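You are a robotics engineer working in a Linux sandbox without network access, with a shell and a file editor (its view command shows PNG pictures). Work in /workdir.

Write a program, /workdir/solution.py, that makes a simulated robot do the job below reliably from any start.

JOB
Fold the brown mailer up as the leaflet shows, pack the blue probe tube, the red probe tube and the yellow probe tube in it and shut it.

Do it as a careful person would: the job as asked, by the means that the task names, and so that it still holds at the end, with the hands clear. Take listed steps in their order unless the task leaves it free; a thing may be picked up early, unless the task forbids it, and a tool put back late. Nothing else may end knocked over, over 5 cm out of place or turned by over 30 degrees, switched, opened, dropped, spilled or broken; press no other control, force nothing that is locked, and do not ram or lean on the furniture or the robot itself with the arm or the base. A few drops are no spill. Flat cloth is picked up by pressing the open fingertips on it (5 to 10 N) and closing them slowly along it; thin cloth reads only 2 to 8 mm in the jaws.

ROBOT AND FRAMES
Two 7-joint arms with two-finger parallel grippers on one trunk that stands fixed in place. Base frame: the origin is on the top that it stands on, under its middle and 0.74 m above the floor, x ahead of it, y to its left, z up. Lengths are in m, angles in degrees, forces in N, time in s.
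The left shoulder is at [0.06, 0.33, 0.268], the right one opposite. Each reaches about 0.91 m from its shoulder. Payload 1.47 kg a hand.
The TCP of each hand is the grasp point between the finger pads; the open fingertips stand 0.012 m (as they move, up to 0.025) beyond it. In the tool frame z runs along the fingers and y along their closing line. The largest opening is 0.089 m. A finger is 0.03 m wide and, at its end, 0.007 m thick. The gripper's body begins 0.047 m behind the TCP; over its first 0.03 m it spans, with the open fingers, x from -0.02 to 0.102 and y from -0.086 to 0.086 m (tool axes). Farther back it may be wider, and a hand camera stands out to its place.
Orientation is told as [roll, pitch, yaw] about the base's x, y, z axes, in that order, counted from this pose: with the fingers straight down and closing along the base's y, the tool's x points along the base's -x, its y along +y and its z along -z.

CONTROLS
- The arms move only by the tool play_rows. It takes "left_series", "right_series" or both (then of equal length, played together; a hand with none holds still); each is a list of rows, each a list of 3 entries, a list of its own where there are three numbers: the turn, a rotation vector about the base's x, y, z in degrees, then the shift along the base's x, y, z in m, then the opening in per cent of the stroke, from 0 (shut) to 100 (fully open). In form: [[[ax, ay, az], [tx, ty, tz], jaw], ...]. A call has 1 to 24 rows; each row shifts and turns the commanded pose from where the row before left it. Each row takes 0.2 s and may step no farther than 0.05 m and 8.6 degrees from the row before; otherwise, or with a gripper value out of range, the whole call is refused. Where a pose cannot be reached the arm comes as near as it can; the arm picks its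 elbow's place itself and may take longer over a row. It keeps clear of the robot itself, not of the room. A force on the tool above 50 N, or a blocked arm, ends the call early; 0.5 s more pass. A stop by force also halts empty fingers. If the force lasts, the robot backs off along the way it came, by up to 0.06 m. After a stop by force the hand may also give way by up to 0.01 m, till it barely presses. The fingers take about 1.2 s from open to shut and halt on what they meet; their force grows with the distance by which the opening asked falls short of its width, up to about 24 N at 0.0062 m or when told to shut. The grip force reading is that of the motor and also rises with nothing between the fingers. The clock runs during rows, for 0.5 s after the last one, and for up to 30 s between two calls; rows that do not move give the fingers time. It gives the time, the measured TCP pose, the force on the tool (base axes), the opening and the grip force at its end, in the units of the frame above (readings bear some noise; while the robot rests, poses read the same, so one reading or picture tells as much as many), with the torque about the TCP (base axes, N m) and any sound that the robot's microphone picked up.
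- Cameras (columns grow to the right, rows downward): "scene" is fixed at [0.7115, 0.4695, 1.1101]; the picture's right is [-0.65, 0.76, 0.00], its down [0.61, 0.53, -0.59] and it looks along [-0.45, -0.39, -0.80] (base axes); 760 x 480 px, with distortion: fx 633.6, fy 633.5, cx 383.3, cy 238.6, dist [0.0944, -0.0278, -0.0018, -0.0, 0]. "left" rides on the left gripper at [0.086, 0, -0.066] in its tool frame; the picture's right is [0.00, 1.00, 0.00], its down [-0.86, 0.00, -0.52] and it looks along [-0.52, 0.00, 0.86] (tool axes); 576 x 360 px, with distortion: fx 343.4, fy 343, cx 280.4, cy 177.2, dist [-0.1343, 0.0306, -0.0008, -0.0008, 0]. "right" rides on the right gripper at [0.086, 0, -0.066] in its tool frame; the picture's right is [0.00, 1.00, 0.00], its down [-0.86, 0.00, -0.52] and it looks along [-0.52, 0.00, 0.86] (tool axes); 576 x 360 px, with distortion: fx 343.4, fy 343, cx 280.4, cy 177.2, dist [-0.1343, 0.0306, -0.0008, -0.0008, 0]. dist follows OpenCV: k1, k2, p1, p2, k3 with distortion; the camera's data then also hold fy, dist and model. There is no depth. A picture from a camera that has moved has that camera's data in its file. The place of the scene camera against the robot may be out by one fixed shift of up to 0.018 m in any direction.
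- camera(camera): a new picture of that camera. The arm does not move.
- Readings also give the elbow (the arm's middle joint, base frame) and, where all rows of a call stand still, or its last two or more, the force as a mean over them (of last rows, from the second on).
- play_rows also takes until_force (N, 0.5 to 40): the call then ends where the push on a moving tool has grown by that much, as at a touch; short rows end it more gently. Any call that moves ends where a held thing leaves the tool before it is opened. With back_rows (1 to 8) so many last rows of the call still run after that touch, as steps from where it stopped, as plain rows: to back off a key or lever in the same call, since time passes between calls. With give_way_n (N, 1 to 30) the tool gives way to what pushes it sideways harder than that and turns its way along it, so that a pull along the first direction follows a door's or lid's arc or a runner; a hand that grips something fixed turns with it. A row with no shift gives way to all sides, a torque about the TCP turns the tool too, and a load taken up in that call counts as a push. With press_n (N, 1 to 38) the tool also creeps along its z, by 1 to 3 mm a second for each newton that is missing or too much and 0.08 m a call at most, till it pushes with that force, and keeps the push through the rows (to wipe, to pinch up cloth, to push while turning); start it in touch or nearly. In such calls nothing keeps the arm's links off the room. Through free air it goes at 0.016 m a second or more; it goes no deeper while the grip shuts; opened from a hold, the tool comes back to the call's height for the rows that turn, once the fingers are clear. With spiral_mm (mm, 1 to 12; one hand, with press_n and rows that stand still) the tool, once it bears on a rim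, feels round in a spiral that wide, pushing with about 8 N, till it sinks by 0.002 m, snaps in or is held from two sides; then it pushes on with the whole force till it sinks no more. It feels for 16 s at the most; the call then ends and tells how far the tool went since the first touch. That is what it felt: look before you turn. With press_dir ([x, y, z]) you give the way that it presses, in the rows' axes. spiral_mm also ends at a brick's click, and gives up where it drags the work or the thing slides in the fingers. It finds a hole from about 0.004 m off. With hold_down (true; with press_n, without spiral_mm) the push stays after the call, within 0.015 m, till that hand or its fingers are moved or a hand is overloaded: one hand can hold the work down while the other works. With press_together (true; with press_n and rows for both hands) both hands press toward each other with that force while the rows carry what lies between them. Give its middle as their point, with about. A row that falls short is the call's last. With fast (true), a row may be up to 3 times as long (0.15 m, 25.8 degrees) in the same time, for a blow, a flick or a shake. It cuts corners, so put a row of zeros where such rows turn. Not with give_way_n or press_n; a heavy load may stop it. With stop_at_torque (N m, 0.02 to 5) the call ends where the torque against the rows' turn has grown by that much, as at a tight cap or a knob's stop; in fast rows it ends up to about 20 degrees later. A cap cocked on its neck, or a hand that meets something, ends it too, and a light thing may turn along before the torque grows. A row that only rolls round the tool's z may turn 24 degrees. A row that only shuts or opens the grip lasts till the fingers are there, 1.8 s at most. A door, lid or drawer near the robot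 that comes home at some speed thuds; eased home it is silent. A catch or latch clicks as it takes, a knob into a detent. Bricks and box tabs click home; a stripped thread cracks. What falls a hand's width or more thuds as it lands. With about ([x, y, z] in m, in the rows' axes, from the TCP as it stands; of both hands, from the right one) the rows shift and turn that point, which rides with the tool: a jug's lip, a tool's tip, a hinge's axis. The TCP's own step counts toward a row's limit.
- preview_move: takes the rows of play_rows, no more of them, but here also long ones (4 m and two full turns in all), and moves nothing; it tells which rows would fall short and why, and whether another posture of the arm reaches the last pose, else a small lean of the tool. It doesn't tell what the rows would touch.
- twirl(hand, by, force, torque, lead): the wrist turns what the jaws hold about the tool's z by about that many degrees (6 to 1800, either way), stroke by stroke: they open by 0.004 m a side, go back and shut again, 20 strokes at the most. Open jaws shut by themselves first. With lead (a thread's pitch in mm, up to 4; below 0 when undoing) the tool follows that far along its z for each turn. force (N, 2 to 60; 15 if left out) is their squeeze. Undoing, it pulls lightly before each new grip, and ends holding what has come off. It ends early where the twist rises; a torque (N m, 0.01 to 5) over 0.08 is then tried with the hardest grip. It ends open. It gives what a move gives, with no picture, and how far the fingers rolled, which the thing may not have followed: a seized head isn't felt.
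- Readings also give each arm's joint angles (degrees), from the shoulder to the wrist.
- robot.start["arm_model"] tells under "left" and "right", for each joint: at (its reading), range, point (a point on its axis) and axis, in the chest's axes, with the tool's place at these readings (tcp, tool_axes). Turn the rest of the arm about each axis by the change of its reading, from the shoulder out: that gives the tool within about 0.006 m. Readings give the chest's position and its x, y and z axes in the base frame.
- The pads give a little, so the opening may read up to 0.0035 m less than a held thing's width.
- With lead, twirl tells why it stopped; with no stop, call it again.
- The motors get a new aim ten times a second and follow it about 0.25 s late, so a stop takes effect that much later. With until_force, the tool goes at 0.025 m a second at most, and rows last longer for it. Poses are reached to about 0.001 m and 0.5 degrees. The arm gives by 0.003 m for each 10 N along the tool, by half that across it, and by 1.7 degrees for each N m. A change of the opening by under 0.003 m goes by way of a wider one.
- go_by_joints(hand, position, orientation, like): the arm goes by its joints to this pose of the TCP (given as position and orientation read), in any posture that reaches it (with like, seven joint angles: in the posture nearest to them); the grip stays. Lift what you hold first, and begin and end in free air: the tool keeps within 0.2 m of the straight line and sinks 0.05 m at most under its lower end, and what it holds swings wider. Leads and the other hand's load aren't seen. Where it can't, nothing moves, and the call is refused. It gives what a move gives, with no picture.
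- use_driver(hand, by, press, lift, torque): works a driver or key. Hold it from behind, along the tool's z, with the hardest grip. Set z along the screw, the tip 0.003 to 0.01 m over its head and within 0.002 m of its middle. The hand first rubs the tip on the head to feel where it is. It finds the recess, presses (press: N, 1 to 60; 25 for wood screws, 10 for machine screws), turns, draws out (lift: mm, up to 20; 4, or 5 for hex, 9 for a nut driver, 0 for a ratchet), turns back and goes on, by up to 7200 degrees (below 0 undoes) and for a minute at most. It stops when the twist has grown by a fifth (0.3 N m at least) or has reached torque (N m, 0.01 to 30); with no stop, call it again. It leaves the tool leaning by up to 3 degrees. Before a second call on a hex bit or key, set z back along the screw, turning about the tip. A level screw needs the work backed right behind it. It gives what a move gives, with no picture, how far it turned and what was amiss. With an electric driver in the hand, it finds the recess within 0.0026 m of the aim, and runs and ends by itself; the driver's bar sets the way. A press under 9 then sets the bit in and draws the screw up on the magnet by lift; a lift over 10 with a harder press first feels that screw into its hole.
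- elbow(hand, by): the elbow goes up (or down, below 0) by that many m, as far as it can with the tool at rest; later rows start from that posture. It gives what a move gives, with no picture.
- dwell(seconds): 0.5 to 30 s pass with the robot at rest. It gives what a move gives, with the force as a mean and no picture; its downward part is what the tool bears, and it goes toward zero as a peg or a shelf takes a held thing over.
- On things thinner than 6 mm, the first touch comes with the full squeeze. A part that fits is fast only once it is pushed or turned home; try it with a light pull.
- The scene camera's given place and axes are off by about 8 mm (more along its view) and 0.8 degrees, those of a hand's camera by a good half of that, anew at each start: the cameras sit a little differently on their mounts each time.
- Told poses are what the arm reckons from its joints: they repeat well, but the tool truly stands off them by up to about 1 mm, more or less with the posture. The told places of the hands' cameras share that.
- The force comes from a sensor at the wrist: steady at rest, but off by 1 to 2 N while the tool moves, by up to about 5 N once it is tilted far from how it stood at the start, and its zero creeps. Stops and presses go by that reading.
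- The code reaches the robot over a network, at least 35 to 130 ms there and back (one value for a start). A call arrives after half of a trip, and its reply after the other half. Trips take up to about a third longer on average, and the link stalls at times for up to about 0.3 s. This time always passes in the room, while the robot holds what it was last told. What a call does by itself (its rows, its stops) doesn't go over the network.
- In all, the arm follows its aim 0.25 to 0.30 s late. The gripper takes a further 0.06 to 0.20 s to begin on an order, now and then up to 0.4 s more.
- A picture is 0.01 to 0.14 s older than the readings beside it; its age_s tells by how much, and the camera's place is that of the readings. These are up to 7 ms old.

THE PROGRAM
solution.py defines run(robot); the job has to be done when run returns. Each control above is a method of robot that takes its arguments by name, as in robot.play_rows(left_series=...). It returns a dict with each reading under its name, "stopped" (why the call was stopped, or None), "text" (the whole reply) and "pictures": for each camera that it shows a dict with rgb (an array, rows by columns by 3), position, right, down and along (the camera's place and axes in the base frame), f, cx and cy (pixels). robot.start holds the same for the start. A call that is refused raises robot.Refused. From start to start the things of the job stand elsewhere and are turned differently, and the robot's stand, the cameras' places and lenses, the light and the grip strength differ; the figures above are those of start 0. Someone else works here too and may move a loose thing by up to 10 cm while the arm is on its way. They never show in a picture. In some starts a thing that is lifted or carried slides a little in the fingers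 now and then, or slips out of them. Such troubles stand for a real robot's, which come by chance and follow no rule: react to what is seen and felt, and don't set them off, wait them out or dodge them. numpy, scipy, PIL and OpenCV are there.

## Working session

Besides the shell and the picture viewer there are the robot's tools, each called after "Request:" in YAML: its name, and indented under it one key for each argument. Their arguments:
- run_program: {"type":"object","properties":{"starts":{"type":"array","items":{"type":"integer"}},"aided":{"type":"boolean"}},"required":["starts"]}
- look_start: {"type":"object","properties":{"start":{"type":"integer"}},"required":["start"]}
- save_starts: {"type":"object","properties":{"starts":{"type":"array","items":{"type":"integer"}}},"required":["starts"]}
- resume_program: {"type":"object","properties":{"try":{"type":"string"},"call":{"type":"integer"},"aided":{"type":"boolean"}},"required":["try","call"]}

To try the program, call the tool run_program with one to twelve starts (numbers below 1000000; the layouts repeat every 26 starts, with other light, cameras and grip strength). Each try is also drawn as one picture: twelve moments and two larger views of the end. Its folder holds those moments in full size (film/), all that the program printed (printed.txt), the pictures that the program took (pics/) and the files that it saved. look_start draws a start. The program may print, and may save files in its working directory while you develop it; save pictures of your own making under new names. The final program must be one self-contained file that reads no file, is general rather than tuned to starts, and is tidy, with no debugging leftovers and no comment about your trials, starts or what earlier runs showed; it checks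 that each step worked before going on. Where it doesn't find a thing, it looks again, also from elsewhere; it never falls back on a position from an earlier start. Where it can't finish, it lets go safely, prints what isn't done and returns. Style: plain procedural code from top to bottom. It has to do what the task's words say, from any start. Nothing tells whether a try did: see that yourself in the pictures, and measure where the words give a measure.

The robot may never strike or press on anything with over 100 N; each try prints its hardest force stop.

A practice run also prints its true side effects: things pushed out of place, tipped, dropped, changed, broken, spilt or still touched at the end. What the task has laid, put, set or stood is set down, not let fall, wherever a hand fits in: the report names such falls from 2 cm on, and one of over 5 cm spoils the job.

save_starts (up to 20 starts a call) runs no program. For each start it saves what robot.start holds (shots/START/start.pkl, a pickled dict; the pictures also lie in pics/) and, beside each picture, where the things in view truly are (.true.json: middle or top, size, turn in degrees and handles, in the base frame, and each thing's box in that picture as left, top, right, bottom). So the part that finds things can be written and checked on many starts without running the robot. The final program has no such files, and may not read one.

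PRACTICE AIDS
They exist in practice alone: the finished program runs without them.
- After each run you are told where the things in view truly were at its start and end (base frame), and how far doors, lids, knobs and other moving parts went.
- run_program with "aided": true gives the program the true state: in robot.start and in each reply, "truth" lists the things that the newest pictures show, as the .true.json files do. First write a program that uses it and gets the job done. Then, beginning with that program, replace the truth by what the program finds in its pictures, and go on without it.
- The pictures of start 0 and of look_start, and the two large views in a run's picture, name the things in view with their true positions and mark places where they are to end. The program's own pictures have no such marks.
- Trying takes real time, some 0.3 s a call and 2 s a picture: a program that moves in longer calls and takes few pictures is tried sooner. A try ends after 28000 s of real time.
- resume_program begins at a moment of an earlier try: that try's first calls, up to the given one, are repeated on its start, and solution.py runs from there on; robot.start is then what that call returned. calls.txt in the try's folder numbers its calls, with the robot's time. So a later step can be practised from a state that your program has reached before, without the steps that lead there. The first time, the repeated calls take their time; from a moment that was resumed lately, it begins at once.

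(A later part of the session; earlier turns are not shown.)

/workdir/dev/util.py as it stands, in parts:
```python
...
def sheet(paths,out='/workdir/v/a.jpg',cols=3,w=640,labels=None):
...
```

View /workdir/runs/074_start169/film.png

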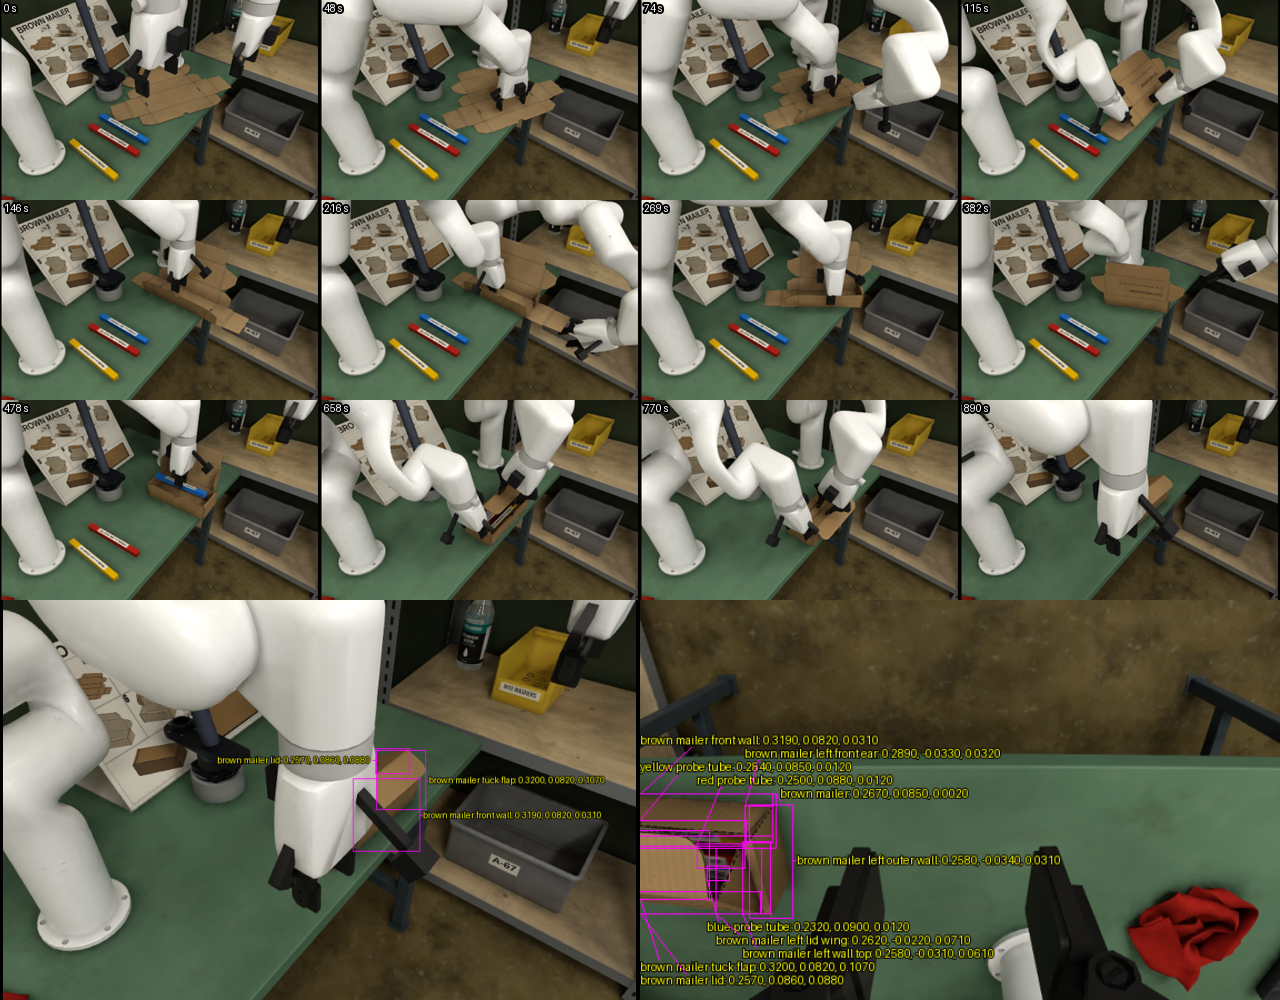

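```bash
cd /workdir; wc -l runs/074_start169/calls.txt; tail -n 190 runs/074_start169/calls.txt | cut -c1-170 | head -120; ls runs/074_start169/pics | grep png | tail -60
```

```text
416 runs/074_start169/calls.txt
227 504.9 s camera
228 506.5 s play_rows
229 507.9 s play_rows
230 509.9 s play_rows
231 512.6 s play_rows
232 513.8 s play_rows
233 514.8 s play_rows
234 517.2 s play_rows
235 517.3 s camera
236 519.2 s play_rows
237 520.6 s play_rows
238 522.6 s play_rows
239 523.4 s play_rows
240 526.5 s play_rows
241 529.7 s play_rows
242 531.1 s play_rows
243 532.7 s play_rows
244 534.0 s play_rows
245 535.8 s play_rows
246 536.8 s play_rows
247 536.9 s camera
248 539.4 s play_rows
249 542.6 s play_rows
250 546.1 s play_rows
251 547.6 s play_rows
252 548.6 s play_rows
253 548.7 s camera
254 552.9 s play_rows
255 553.0 s camera
256 554.7 s play_rows
257 556.4 s play_rows
258 558.2 s play_rows
259 562.4 s play_rows
260 563.6 s play_rows
261 564.7 s play_rows
262 566.3 s play_rows
263 566.5 s camera
264 568.3 s play_rows
265 569.7 s play_rows
266 571.9 s play_rows
267 572.8 s play_rows
268 576.1 s play_rows
269 579.8 s play_rows
270 581.2 s play_rows
271 582.5 s play_rows
272 583.8 s play_rows
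273 585.4 s play_rows
274 587.0 s play_rows
275 587.0 s camera
276 589.9 s play_rows
277 592.4 s play_rows
278 593.8 s play_rows
279 595.8 s play_rows
280 597.8 s play_rows
281 599.0 s play_rows
282 601.5 s play_rows
283 606.7 s play_rows
284 607.6 s elbow
285 608.4 s play_rows
286 610.0 s play_rows
287 611.6 s play_rows
288 614.4 s play_rows
289 614.5 s camera
290 618.4 s play_rows
291 618.4 s camera
292 620.4 s play_rows
293 622.9 s play_rows
294 624.2 s play_rows
295 627.1 s play_rows
296 628.1 s play_rows
297 632.7 s dwell
298 635.5 s play_rows
299 637.9 s play_rows
300 637.9 s camera
301 640.0 s play_rows
302 641.0 s play_rows
303 643.7 s play_rows
304 645.3 s play_rows
305 647.4 s play_rows
306 649.4 s play_rows
307 650.9 s play_rows
308 652.2 s play_rows
309 653.8 s play_rows
310 655.4 s play_rows
311 658.4 s play_rows
312 659.6 s play_rows
313 662.7 s go_by_joints
314 665.6 s play_rows
315 667.2 s play_rows
316 670.1 s go_by_joints
317 672.1 s play_rows
318 672.2 s camera
319 679.3 s play_rows
320 680.8 s play_rows
321 682.4 s play_rows
322 683.6 s play_rows
323 683.7 s camera
324 690.8 s play_rows
325 690.8 s camera
326 692.9 s play_rows
327 693.9 s play_rows
328 696.5 s play_rows
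329 698.1 s play_rows
330 699.7 s play_rows
331 701.1 s play_rows
332 702.4 s play_rows
333 703.8 s play_rows
334 705.4 s play_rows
335 707.4 s play_rows
336 709.6 s play_rows
337 715.2 s dwell
338 716.6 s play_rows
339 718.0 s play_rows
340 721.3 s play_rows
341 721.3 s camera
342 727.5 s play_rows
343 729.0 s go_by_joints
344 731.4 s play_rows
345 733.0 s play_rows
346 735.8 s go_by_joints
000_left.png
000_right.png
000_scene.png
005_left.png
008_left.png
010_left.png
013_right.png
016_right.png
018_right.png
021_right.png
023_right.png
035_left.png
037_left.png
043_left.png
052_left.png
071_left.png
081_left.png
099_left.png
110_left.png
121_left.png
144_left.png
163_left.png
178_left.png
203_left.png
214_left.png
233_left.png
240_left.png
244_right.png
246_right.png
259_right.png
265_right.png
268_right.png
276_right.png
289_right.png
295_right.png
297_right.png
306_right.png
318_right.png
333_left.png
335_left.png
345_left.png
364_left.png
369_left.png
371_left.png
388_left.png
396_left.png
401_left.png
403_left.png
420_left.png
427_left.png
433_left.png
435_left.png
451_left.png
459_left.png
```

```bash
cd /workdir; cat src/a_motion.py; cat b.sh y.sh fin.sh dev/util.py src/z_log.py
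```

```text
"""Fold the brown mailer up, pack the three probe tubes in it and shut it.

The right hand turns the mailer on the bench, holds it down and packs the tubes; the left hand
looks and folds. All is found by fitting the shapes of mailer and tubes to the hand cameras' pictures.

Lengths are in mm and angles in degrees. A hand's pose is (TCP, tool axes, opening). The mailer's
own axes are u (toward its front wall), v (along its length) and z (up); a side is 1 or -1 by v.
"""
import re

import cv2
import numpy as np
from scipy.spatial.transform import Rotation

UP = np.array([0.0, 0.0, 1.0])
FINGERS_DOWN = np.diag([-1.0, 1.0, -1.0])
STROKE = 88.8
ARM_BASE = {"left": np.array([60.0, 330.0]), "right": np.array([60.0, -330.0])}
# Where each hand waits, and the elbow-up posture that it takes there.
REST = {"left": ((510, 220, 330), (14, -3, 0, 104, 0, 79, 14)),
        "right": ((420, -220, 250), (17, -19, 0, 132, 0, 66, 17))}
# The middle of the range of directions into which each wrist can turn its camera.
WRIST_MIDDLE = {"left": -30.0, "right": 70.0}
OVER_LID = 240.0  # the height at which a hand clears the open lid

state = {}  # the robot, its last reply, and what has been seen of the bench, mailer and tubes


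class Trouble(Exception):
    """A step did not go as planned."""


# ---------------------------------------------------------------- geometry

def cs(angle):
    """Cosine and sine."""
    return np.cos(np.radians(angle)), np.sin(np.radians(angle))


def wrap(angle, period=360.0):
    return (angle + period / 2) % period - period / 2


def unit(vector):
    return np.asarray(vector, float) / np.linalg.norm(vector)


def spin(axis, angle):
    return Rotation.from_rotvec(unit(axis) * angle, degrees=True).as_matrix()


def lean(azimuth, tilt):
    """The direction that leans from upright by tilt toward azimuth."""
    (ca, sa), (ct, st) = cs(azimuth), cs(tilt)
    return np.array([ca * st, sa * st, ct])


def tool_axes(back, camera):
    """Tool axes with the wrist toward back and the hand's camera toward camera."""
    z = -unit(back)
    x = unit(camera - z * np.dot(camera, z))
    return np.stack([x, np.cross(z, x), z], 1)


def fingertips(point, axes, opening=0.0, x=0.0):
    """The pose that puts the fingers' ends (x along their width) at point."""
    beyond = np.sqrt(55.0 ** 2 - (opening / 2 - 9) ** 2) - 30
    return point - axes @ (x, 0, beyond), axes, opening


def moved(pose, shift=(0, 0, 0), back=0.0, opening=None):
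    """A pose shifted, drawn back along its fingers, or with another opening."""
    return pose[0] + shift - pose[1][:, 2] * back, pose[1], pose[2] if opening is None else opening


def box_frame(place=None):
    """The mailer's origin and axes at a place (x, y, yaw), by default where it was last seen."""
    x, y, yaw = state["place"] if place is None else place
    c, s = cs(yaw)
    return np.array([x, y, 0.0]), np.array([[s, c, 0], [-c, s, 0], [0, 0, 1.0]])


def at(u, v, z):
    """A point given in the mailer's axes, in the base frame."""
    origin, axes = box_frame()
    return origin + axes @ (u, v, z)


def along_box(u, v, z):
    return box_frame()[1] @ (u, v, z)


def tool(back, camera):
    """tool_axes, for directions given in the mailer's axes."""
    return tool_axes(along_box(*back), along_box(*camera))


# ---------------------------------------------------------------- moving the arms

def pose_of(hand):
    reply = state["reply"]
    turn = Rotation.from_euler("xyz", reply[hand + "_orientation"], degrees=True).as_matrix()
    return np.array(reply[hand + "_position"]) * 1000, turn @ FINGERS_DOWN, state[hand + " opening"]


def opening_of(hand):
    return state["reply"][hand + "_opening"] * 1000


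def call(control, **arguments):
    """Use one of the robot's controls and keep its reply."""
    robot = state["robot"]
    try:
        reply = getattr(robot, control)(**arguments)
    except robot.Refused as refusal:
        raise Trouble(f"{control} was refused: {refusal}")
    state["reply"] = reply
    state["clicks"] += "click" in reply["text"]
    return reply


def in_steps(start, way, step, turn):
    """The poses of way, with as many between them as keep each row short."""
    poses = []
    for goal in way:
        twist = Rotation.from_matrix(goal[1] @ start[1].T).as_rotvec()
        count = max(np.linalg.norm(goal[0] - start[0]) / step, np.degrees(np.linalg.norm(twist)) / turn, 1)
        for k in np.linspace(0, 1, int(np.ceil(count)) + 1)[1:]:
            poses.append((start[0] + k * (goal[0] - start[0]),
                          Rotation.from_rotvec(k * twist).as_matrix() @ start[1], goal[2]))
        start = goal
    return poses


def move(hand, way, step=30.0, turn=8.4, may_fall_short=False, **options):
    """Lead a hand through the poses of way. Returns True if until_force ended it at a touch."""
    while way:
        start = pose_of(hand)
        poses = in_steps(start, way, step, turn)
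        batch, way = poses[:24], poses[24:]
        rows = [[Rotation.from_matrix(b[1] @ a[1].T).as_rotvec(degrees=True).tolist(),
                 ((b[0] - a[0]) / 1000).tolist(), float(np.clip(100 * b[2] / STROKE, 0, 100))]
                for a, b in zip([start] + batch, batch)]
        reply = call("play_rows", **{hand + "_series": rows}, **options)
        text = reply["text"]
        stop = re.search(r"stopped in row (\d+)[^\n]*", text)
        row = min(int(stop.group(1)), len(batch)) if stop else len(batch)
        state[hand + " opening"] = batch[row - 1][2]
        if stop and "held thing left" in stop.group(0):
            way = batch[row - 1:] + way
        elif stop and "as much as was asked" in stop.group(0):
            return True
        elif reply["stopped"] or "out of reach" in text:
            if may_fall_short:
                break
            raise Trouble(f"the {hand} hand " + (stop.group(0) if stop else "could not reach its goal"))
    return False


def set_opening(hand, opening):
    move(hand, [moved(pose_of(hand), opening=opening)])


def wait(seconds):
    call("dwell", seconds=seconds)


def lift(hand, height, **options):
    pose = pose_of(hand)
    if pose[0][2] < height - 1:
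        move(hand, [moved(pose, UP * (height - pose[0][2]))], **options)


def camera_azimuth(hand, axes):
    middle = WRIST_MIDDLE[hand]
    return middle + wrap(np.degrees(np.arctan2(axes[1, 0], axes[0, 0])) - middle)


def travel(hand, goal, height):
    """Go up to height, across with the wrist turning the way that it can, and down to goal."""
    start = pose_of(hand)
    a, b = (moved(p, UP * max(0, height - p[0][2]), opening=goal[2]) for p in (start, goal))
    first, last = camera_azimuth(hand, a[1]), camera_azimuth(hand, b[1])
    way = [moved(a, opening=start[2]), b]
    if abs(last - first) > 100:
        halfway = tool_axes(-a[1][:, 2] - b[1][:, 2], lean((first + last) / 2, 90))
        way.insert(1, ((a[0] + b[0]) / 2, halfway, goal[2]))
        move(hand, way, step=48)
        raise_elbow(hand)
        way = []
    move(hand, way + [goal], step=48)


def raise_elbow(hand):
    call("elbow", hand=hand, by=0.3)


def go_to_rest(hand):
    """Bring a hand to where it waits; there the arm takes its usual posture again."""
    position, posture = REST[hand]
    goal = (np.array(position, float), tool_axes(UP, lean(0, 90)), state[hand + " opening"])
    if np.linalg.norm(pose_of(hand)[0] - goal[0]) < 3:
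        return
    lift(hand, 220 if hand == "left" else OVER_LID + 20, may_fall_short=True)
    call("go_by_joints", hand=hand, position=(goal[0] / 1000).tolist(), orientation=[0, 0, 180], like=list(posture))


def press(hand, force, rows=5, stay=False):
    """Push straight down with force; with stay, keep pushing until the hand is moved again."""
    still = [[[0, 0, 0], [0, 0, 0], 100 * state[hand + " opening"] / STROKE]] * rows
    call("play_rows", **{hand + "_series": still}, press_n=force, press_dir=[0, 0, -1], hold_down=stay)


def touch_down(hand, pose, slack=5.0):
    """Come down to pose from above until the fingers touch, and check the height of the touch."""
    for force in (3, 6):
        touched = move(hand, [moved(pose, UP * -8)], step=5, until_force=force)
        if touched and abs(pose_of(hand)[0][2] - pose[0][2]) < slack:
            return
    raise Trouble(f"the {hand} hand did not touch down at the expected height")

#!/bin/bash
# b.sh [last step] [run dir] [resume step]: development build
cd /workdir; cat ${PARTS:-src/a_motion.py src/b_model.py src/c_vision.py src/d_steps.py src/z_log.py} > solution.py
echo "LAST = ${1:-99}" >> solution.py
if [ -n "$2" ]; then python3 -c "
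import pickle,glob
f=glob.glob('runs/$2/**/step$3.pkl',recursive=True)[0]; b=open(f,'rb').read()
open('solution.py','a').write('RESUME = %r\n'%b); print('resume at call',pickle.loads(b)['call'])"; else echo "RESUME = None" >> solution.py; fi
python3 -m py_compile solution.py
#!/bin/bash
# y.sh experiment run look
cd /workdir; cat src/a_motion.py src/b_model.py src/c_vision.py src/d_steps.py src/z_log.py dev/ylib.py dev/$1.py > solution.py
python3 -c "
import pickle
d=pickle.load(open('runs/$2/look%03d.pkl'%$3,'rb')); d.pop('pics'); print('camera call',d.get('call'))
open('solution.py','a').write('\nPRIOR = %r\n'%pickle.dumps(d))"
python3 -m py_compile solution.py
#!/bin/bash
cd /workdir; cat src/a_motion.py src/b_model.py src/c_vision.py src/d_steps.py > solution.py; python3 -m py_compile solution.py
import numpy as np, json, cv2, pickle, glob, os
from PIL import Image, ImageDraw
def load(path):
    c=json.load(open(path.replace('.png','.json')))
    for k in ('position','right','down','along','dist'): c[k]=np.array(c[k],float)
    c['rgb']=np.array(Image.open(path).convert('RGB'))
    return c
def proj(c,P):
    d=np.asarray(P,float)-c['position']
    z=d@c['along']; x=d@c['right']/z; y=d@c['down']/z
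    k1,k2,p1,p2,k3=c['dist']; r=x*x+y*y; g=1+k1*r+k2*r*r+k3*r**3
    xd=x*g+2*p1*x*y+p2*(r+2*x*x); yd=y*g+p1*(r+2*y*y)+2*p2*x*y
    return np.stack([c['f']*xd+c['cx'],c['fy']*yd+c['cy']],-1)
def ortho(c,x0,x1,y0,y1,z,res):
    xs=np.arange(x1,x0,-res); ys=np.arange(y1,y0,-res)
    X,Y=np.meshgrid(xs,ys,indexing='ij')
    uv=proj(c,np.stack([X,Y,0*X+z],-1)).astype(np.float32)
    return cv2.remap(c['rgb'],uv[...,0],uv[...,1],cv2.INTER_CUBIC)
def sheet(paths,out='/workdir/v/a.jpg',cols=3,w=640,labels=None):
    ims=[Image.open(p).convert('RGB') if isinstance(p,str) else Image.fromarray(p) for p in paths]
    h=int(w*ims[0].height/ims[0].width); rows=(len(ims)+cols-1)//cols
    S=Image.new('RGB',(w*cols,h*rows))
    for i,a in enumerate(ims):
        a=a.resize((w,h),Image.LANCZOS)
        t=labels[i] if labels else (os.path.basename(paths[i]) if isinstance(paths[i],str) else str(i))
        ImageDraw.Draw(a).text((4,2),t,fill='yellow',font_size=16)
        S.paste(a,(w*(i%cols),h*(i//cols)))
    S.save(out,quality=88)


# ======== development logging (uses the truth, where given, only to print errors) ========
import pickle, copy, traceback
NAMES = {'front wall': 'front', 'back wall': 'back', 'lid': 'lid', 'tuck flap': 'tuck'}
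for w, sd in (('right', 1), ('left', -1)):
    for n in ('front ear', 'back ear', 'outer wall', 'wall top', 'inner wall'): NAMES[f'{w} {n}'] = (n, sd)
    NAMES[f'{w} lid wing'] = ('wing', sd)
TRUE = {'folds': dict.fromkeys(PANELS, 0.0), 'tubes': {}, 'seen': set(), 'place': None}
NCALL, NLOOK, SHOWN = [0], [0], {}
def short(k): return k if isinstance(k, str) else ''.join(w[0] for w in k[0].split()) + '+-'[k[1] < 0]
def absorb(r):
    TRUE['seen'] = set()
    for t in r.get('truth', []):
        n = t['name'].replace('brown mailer', '').strip()
        if 'now' in t: TRUE['folds'][NAMES[n]] = t['now']; TRUE['seen'].add(NAMES[n])
        elif n == '': TRUE['place'] = np.array([t['centre'][0] * 1000, t['centre'][1] * 1000, t['yaw']]); TRUE['seen'].add('place')
        elif 'tube' in n: TRUE['tubes'][n.split()[0]] = np.array([t['centre'][0] * 1000, t['centre'][1] * 1000, wrap(t['yaw'], 180), t['centre'][2] * 1000]); TRUE['seen'].add(n.split()[0])
def plain(): return copy.deepcopy({k: v for k, v in state.items() if k not in ('robot', 'reply')})
def say(*a): print('%3.0f c%d' % (state['reply']['time_s'], NCALL[0]), *a)
def ints(v): return ','.join('%.0f' % x for x in v).replace('-0,', '0,')
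def take_view(hand):
    r = state['robot'].camera(camera=hand); absorb(r); NLOOK[0] += 1
    pickle.dump({'pics': [(hand, r['pictures'][hand])], 'prior': plain(), 'call': NCALL[0], 'true': TRUE, 'by': [f.name for f in traceback.extract_stack()[-5:-1]]}, open(f'look{NLOOK[0]:03d}.pkl', 'wb'))
    return make_view(hand, r['pictures'][hand])
LOG = open('log.txt', 'w', buffering=1); _print = print
def say(*a): _print('%3.0f c%d' % (state['reply']['time_s'], NCALL[0]), *a, file=LOG)
def print(*a, **k): _print(*a, **k, file=LOG); ('L_position' in str(a[0])) or _print(*a, **k)
_fit_mailer = fit_mailer
def fit_mailer(view, held=False):
    v, sh = _fit_mailer(view, held)
    p = np.array([v[k] for k in PLACE]); out = [f'L{NLOOK[0]}', ints(p)]
    if np.abs(p - state['place']).max() > 5: out.append('moved ' + ints(p - state['place']))
    if sh < 0.75: out.append('sh%.2f' % sh)
    if 'place' in TRUE['seen']:
        e = p - TRUE['place']; e[2] = wrap(e[2])
        if np.abs(e).max() > 2: out.append('ERR ' + ints(e))
    for k in PANELS:
        bad = k in TRUE['seen'] and abs(v[k] - TRUE['folds'][k]) > 5
        if (abs(v[k] - SHOWN.get(k, 0)) > 3.5 and (k[0] not in SIDE_WALL or v['outer wall', k[1]] < 80)) or (bad and SHOWN.get((k, 't')) != round(TRUE['folds'][k] / 3)):
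            out.append(f'{short(k)}={v[k]:.0f}' + (f"/{TRUE['folds'][k]:.0f}" if k in TRUE['seen'] else '')); SHOWN[k] = v[k]; SHOWN[k, 't'] = round(TRUE['folds'][k] / 3)
    if len(out) > 2: say(*out)
    return v, sh
_fit_tube = fit_tube
def fit_tube(views, colour, place, reach):
    p, sh = _fit_tube(views, colour, place, reach)
    e = p - TRUE['tubes'][colour][:3] if colour in TRUE['tubes'] else 0 * p
    if sh < 0.55 or np.abs(e).max() > 2.5 or (len(views) == 1 and np.abs(p[:2] - place[:2]).max() > 8): say(f'L{NLOOK[0]}', colour, ints(p), 'sh%.2f' % sh, 'err', ints(e))
    return p, sh
_look_into = look_into_mailer
def look_into_mailer():
    r = _look_into(); out = []
    for c, uv in r.items():
        out.append(f'{c[0]}({ints(uv)})')
        if c in TRUE['seen'] and TRUE['place'] is not None:
            o, M = box_frame(TRUE['place']); t = ((np.r_[TRUE['tubes'][c][:2], 0] - o) @ M)[:2]
            if np.abs(t - uv).max() > 2: out[-1] += f'/({ints(t)})'
    if out: say('in', *out)
    return r
_set_opening = set_opening
def set_opening(hand, opening):
    if hand == 'left' and opening < 20: say('thick %.1f' % opening_of('left'))
    _set_opening(hand, opening)
_call = call
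def call(control, **a):
    r = _call(control, **a)
    if 'heard' in r['text']: say([l for l in r['text'].split('\n') if 'heard' in l][0], a.get('press_n', ''), traceback.extract_stack()[-3].name)
    return r
_let_go = let_go
def let_go():
    import sys
    t = sys.exc_info()[1]
    if t:
        say('in', *[f.name for f in traceback.extract_tb(t.__traceback__)[1:]])
        print(*[l[:120].replace('left', 'L').replace('right', 'R') for l in state['reply']['text'].split('\n') if l.split(':')[0].split('_')[-1] in ('position',) or 'contact' in l or 'reach' in l], sep='; ')
        for c in ('scene', 'left', 'right'): state['robot'].camera(camera=c)
        FAILS.append(1)
    _let_go()
    if len(FAILS) > MOST_FAILS: raise StopIteration
FAILS = []
class Counting:
    def __init__(s, robot): s.r = robot; s.Refused = robot.Refused
    def __getattr__(s, n):
        def f(**k):
            NCALL[0] += 1; return getattr(s.r, n)(**k)
        return f
def run(robot):
    state.clear()
    state.update({"robot": Counting(robot), "reply": robot.start, "clicks": 0, "locked": 0, "edges": [], "shapes": [{}], "tubes": {},
                  "mounts": {}, "casts": {}, "folds": dict.fromkeys(PANELS, 0.0), "left opening": STROKE, "right opening": STROKE})
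    first = 0
    if RESUME:
        d = pickle.loads(RESUME); first = d['step']; state.update(d['state']); TRUE.update(d['true']); NCALL[0] = d['call']; SHOWN.update(state['folds'])
    try:
        for k, step in list(enumerate(STEPS))[first:LAST]:
            pickle.dump({'step': k, 'state': plain(), 'true': TRUE, 'call': NCALL[0]}, open(f'step{k}.pkl', 'wb'))
            if k == 1: say(ints(state['place']), 'bench', state['bench front'], state['bench left'])
            if not carry_out(*step): return print('NOT DONE', step[0])
    except StopIteration:
        return print('GIVEN UP')
    print('done')
MOST_FAILS = 6
```

```bash
cd /workdir; ls runs/074_start169/film; python3 -c "
import sys; sys.path.insert(0,'dev')
from util import *
p='runs/074_start169/pics/'
sheet([p+n+'.png' for n in ['318_right','333_left','335_left','345_left','364_left','369_left','371_left','388_left','396_left']],cols=3,w=576)"
```

```text
00_0s.png
01_48s.png
02_74s.png
03_115s.png
04_146s.png
05_216s.png
06_269s.png
07_382s.png
08_478s.png
09_658s.png
10_770s.png
11_890s.png
```

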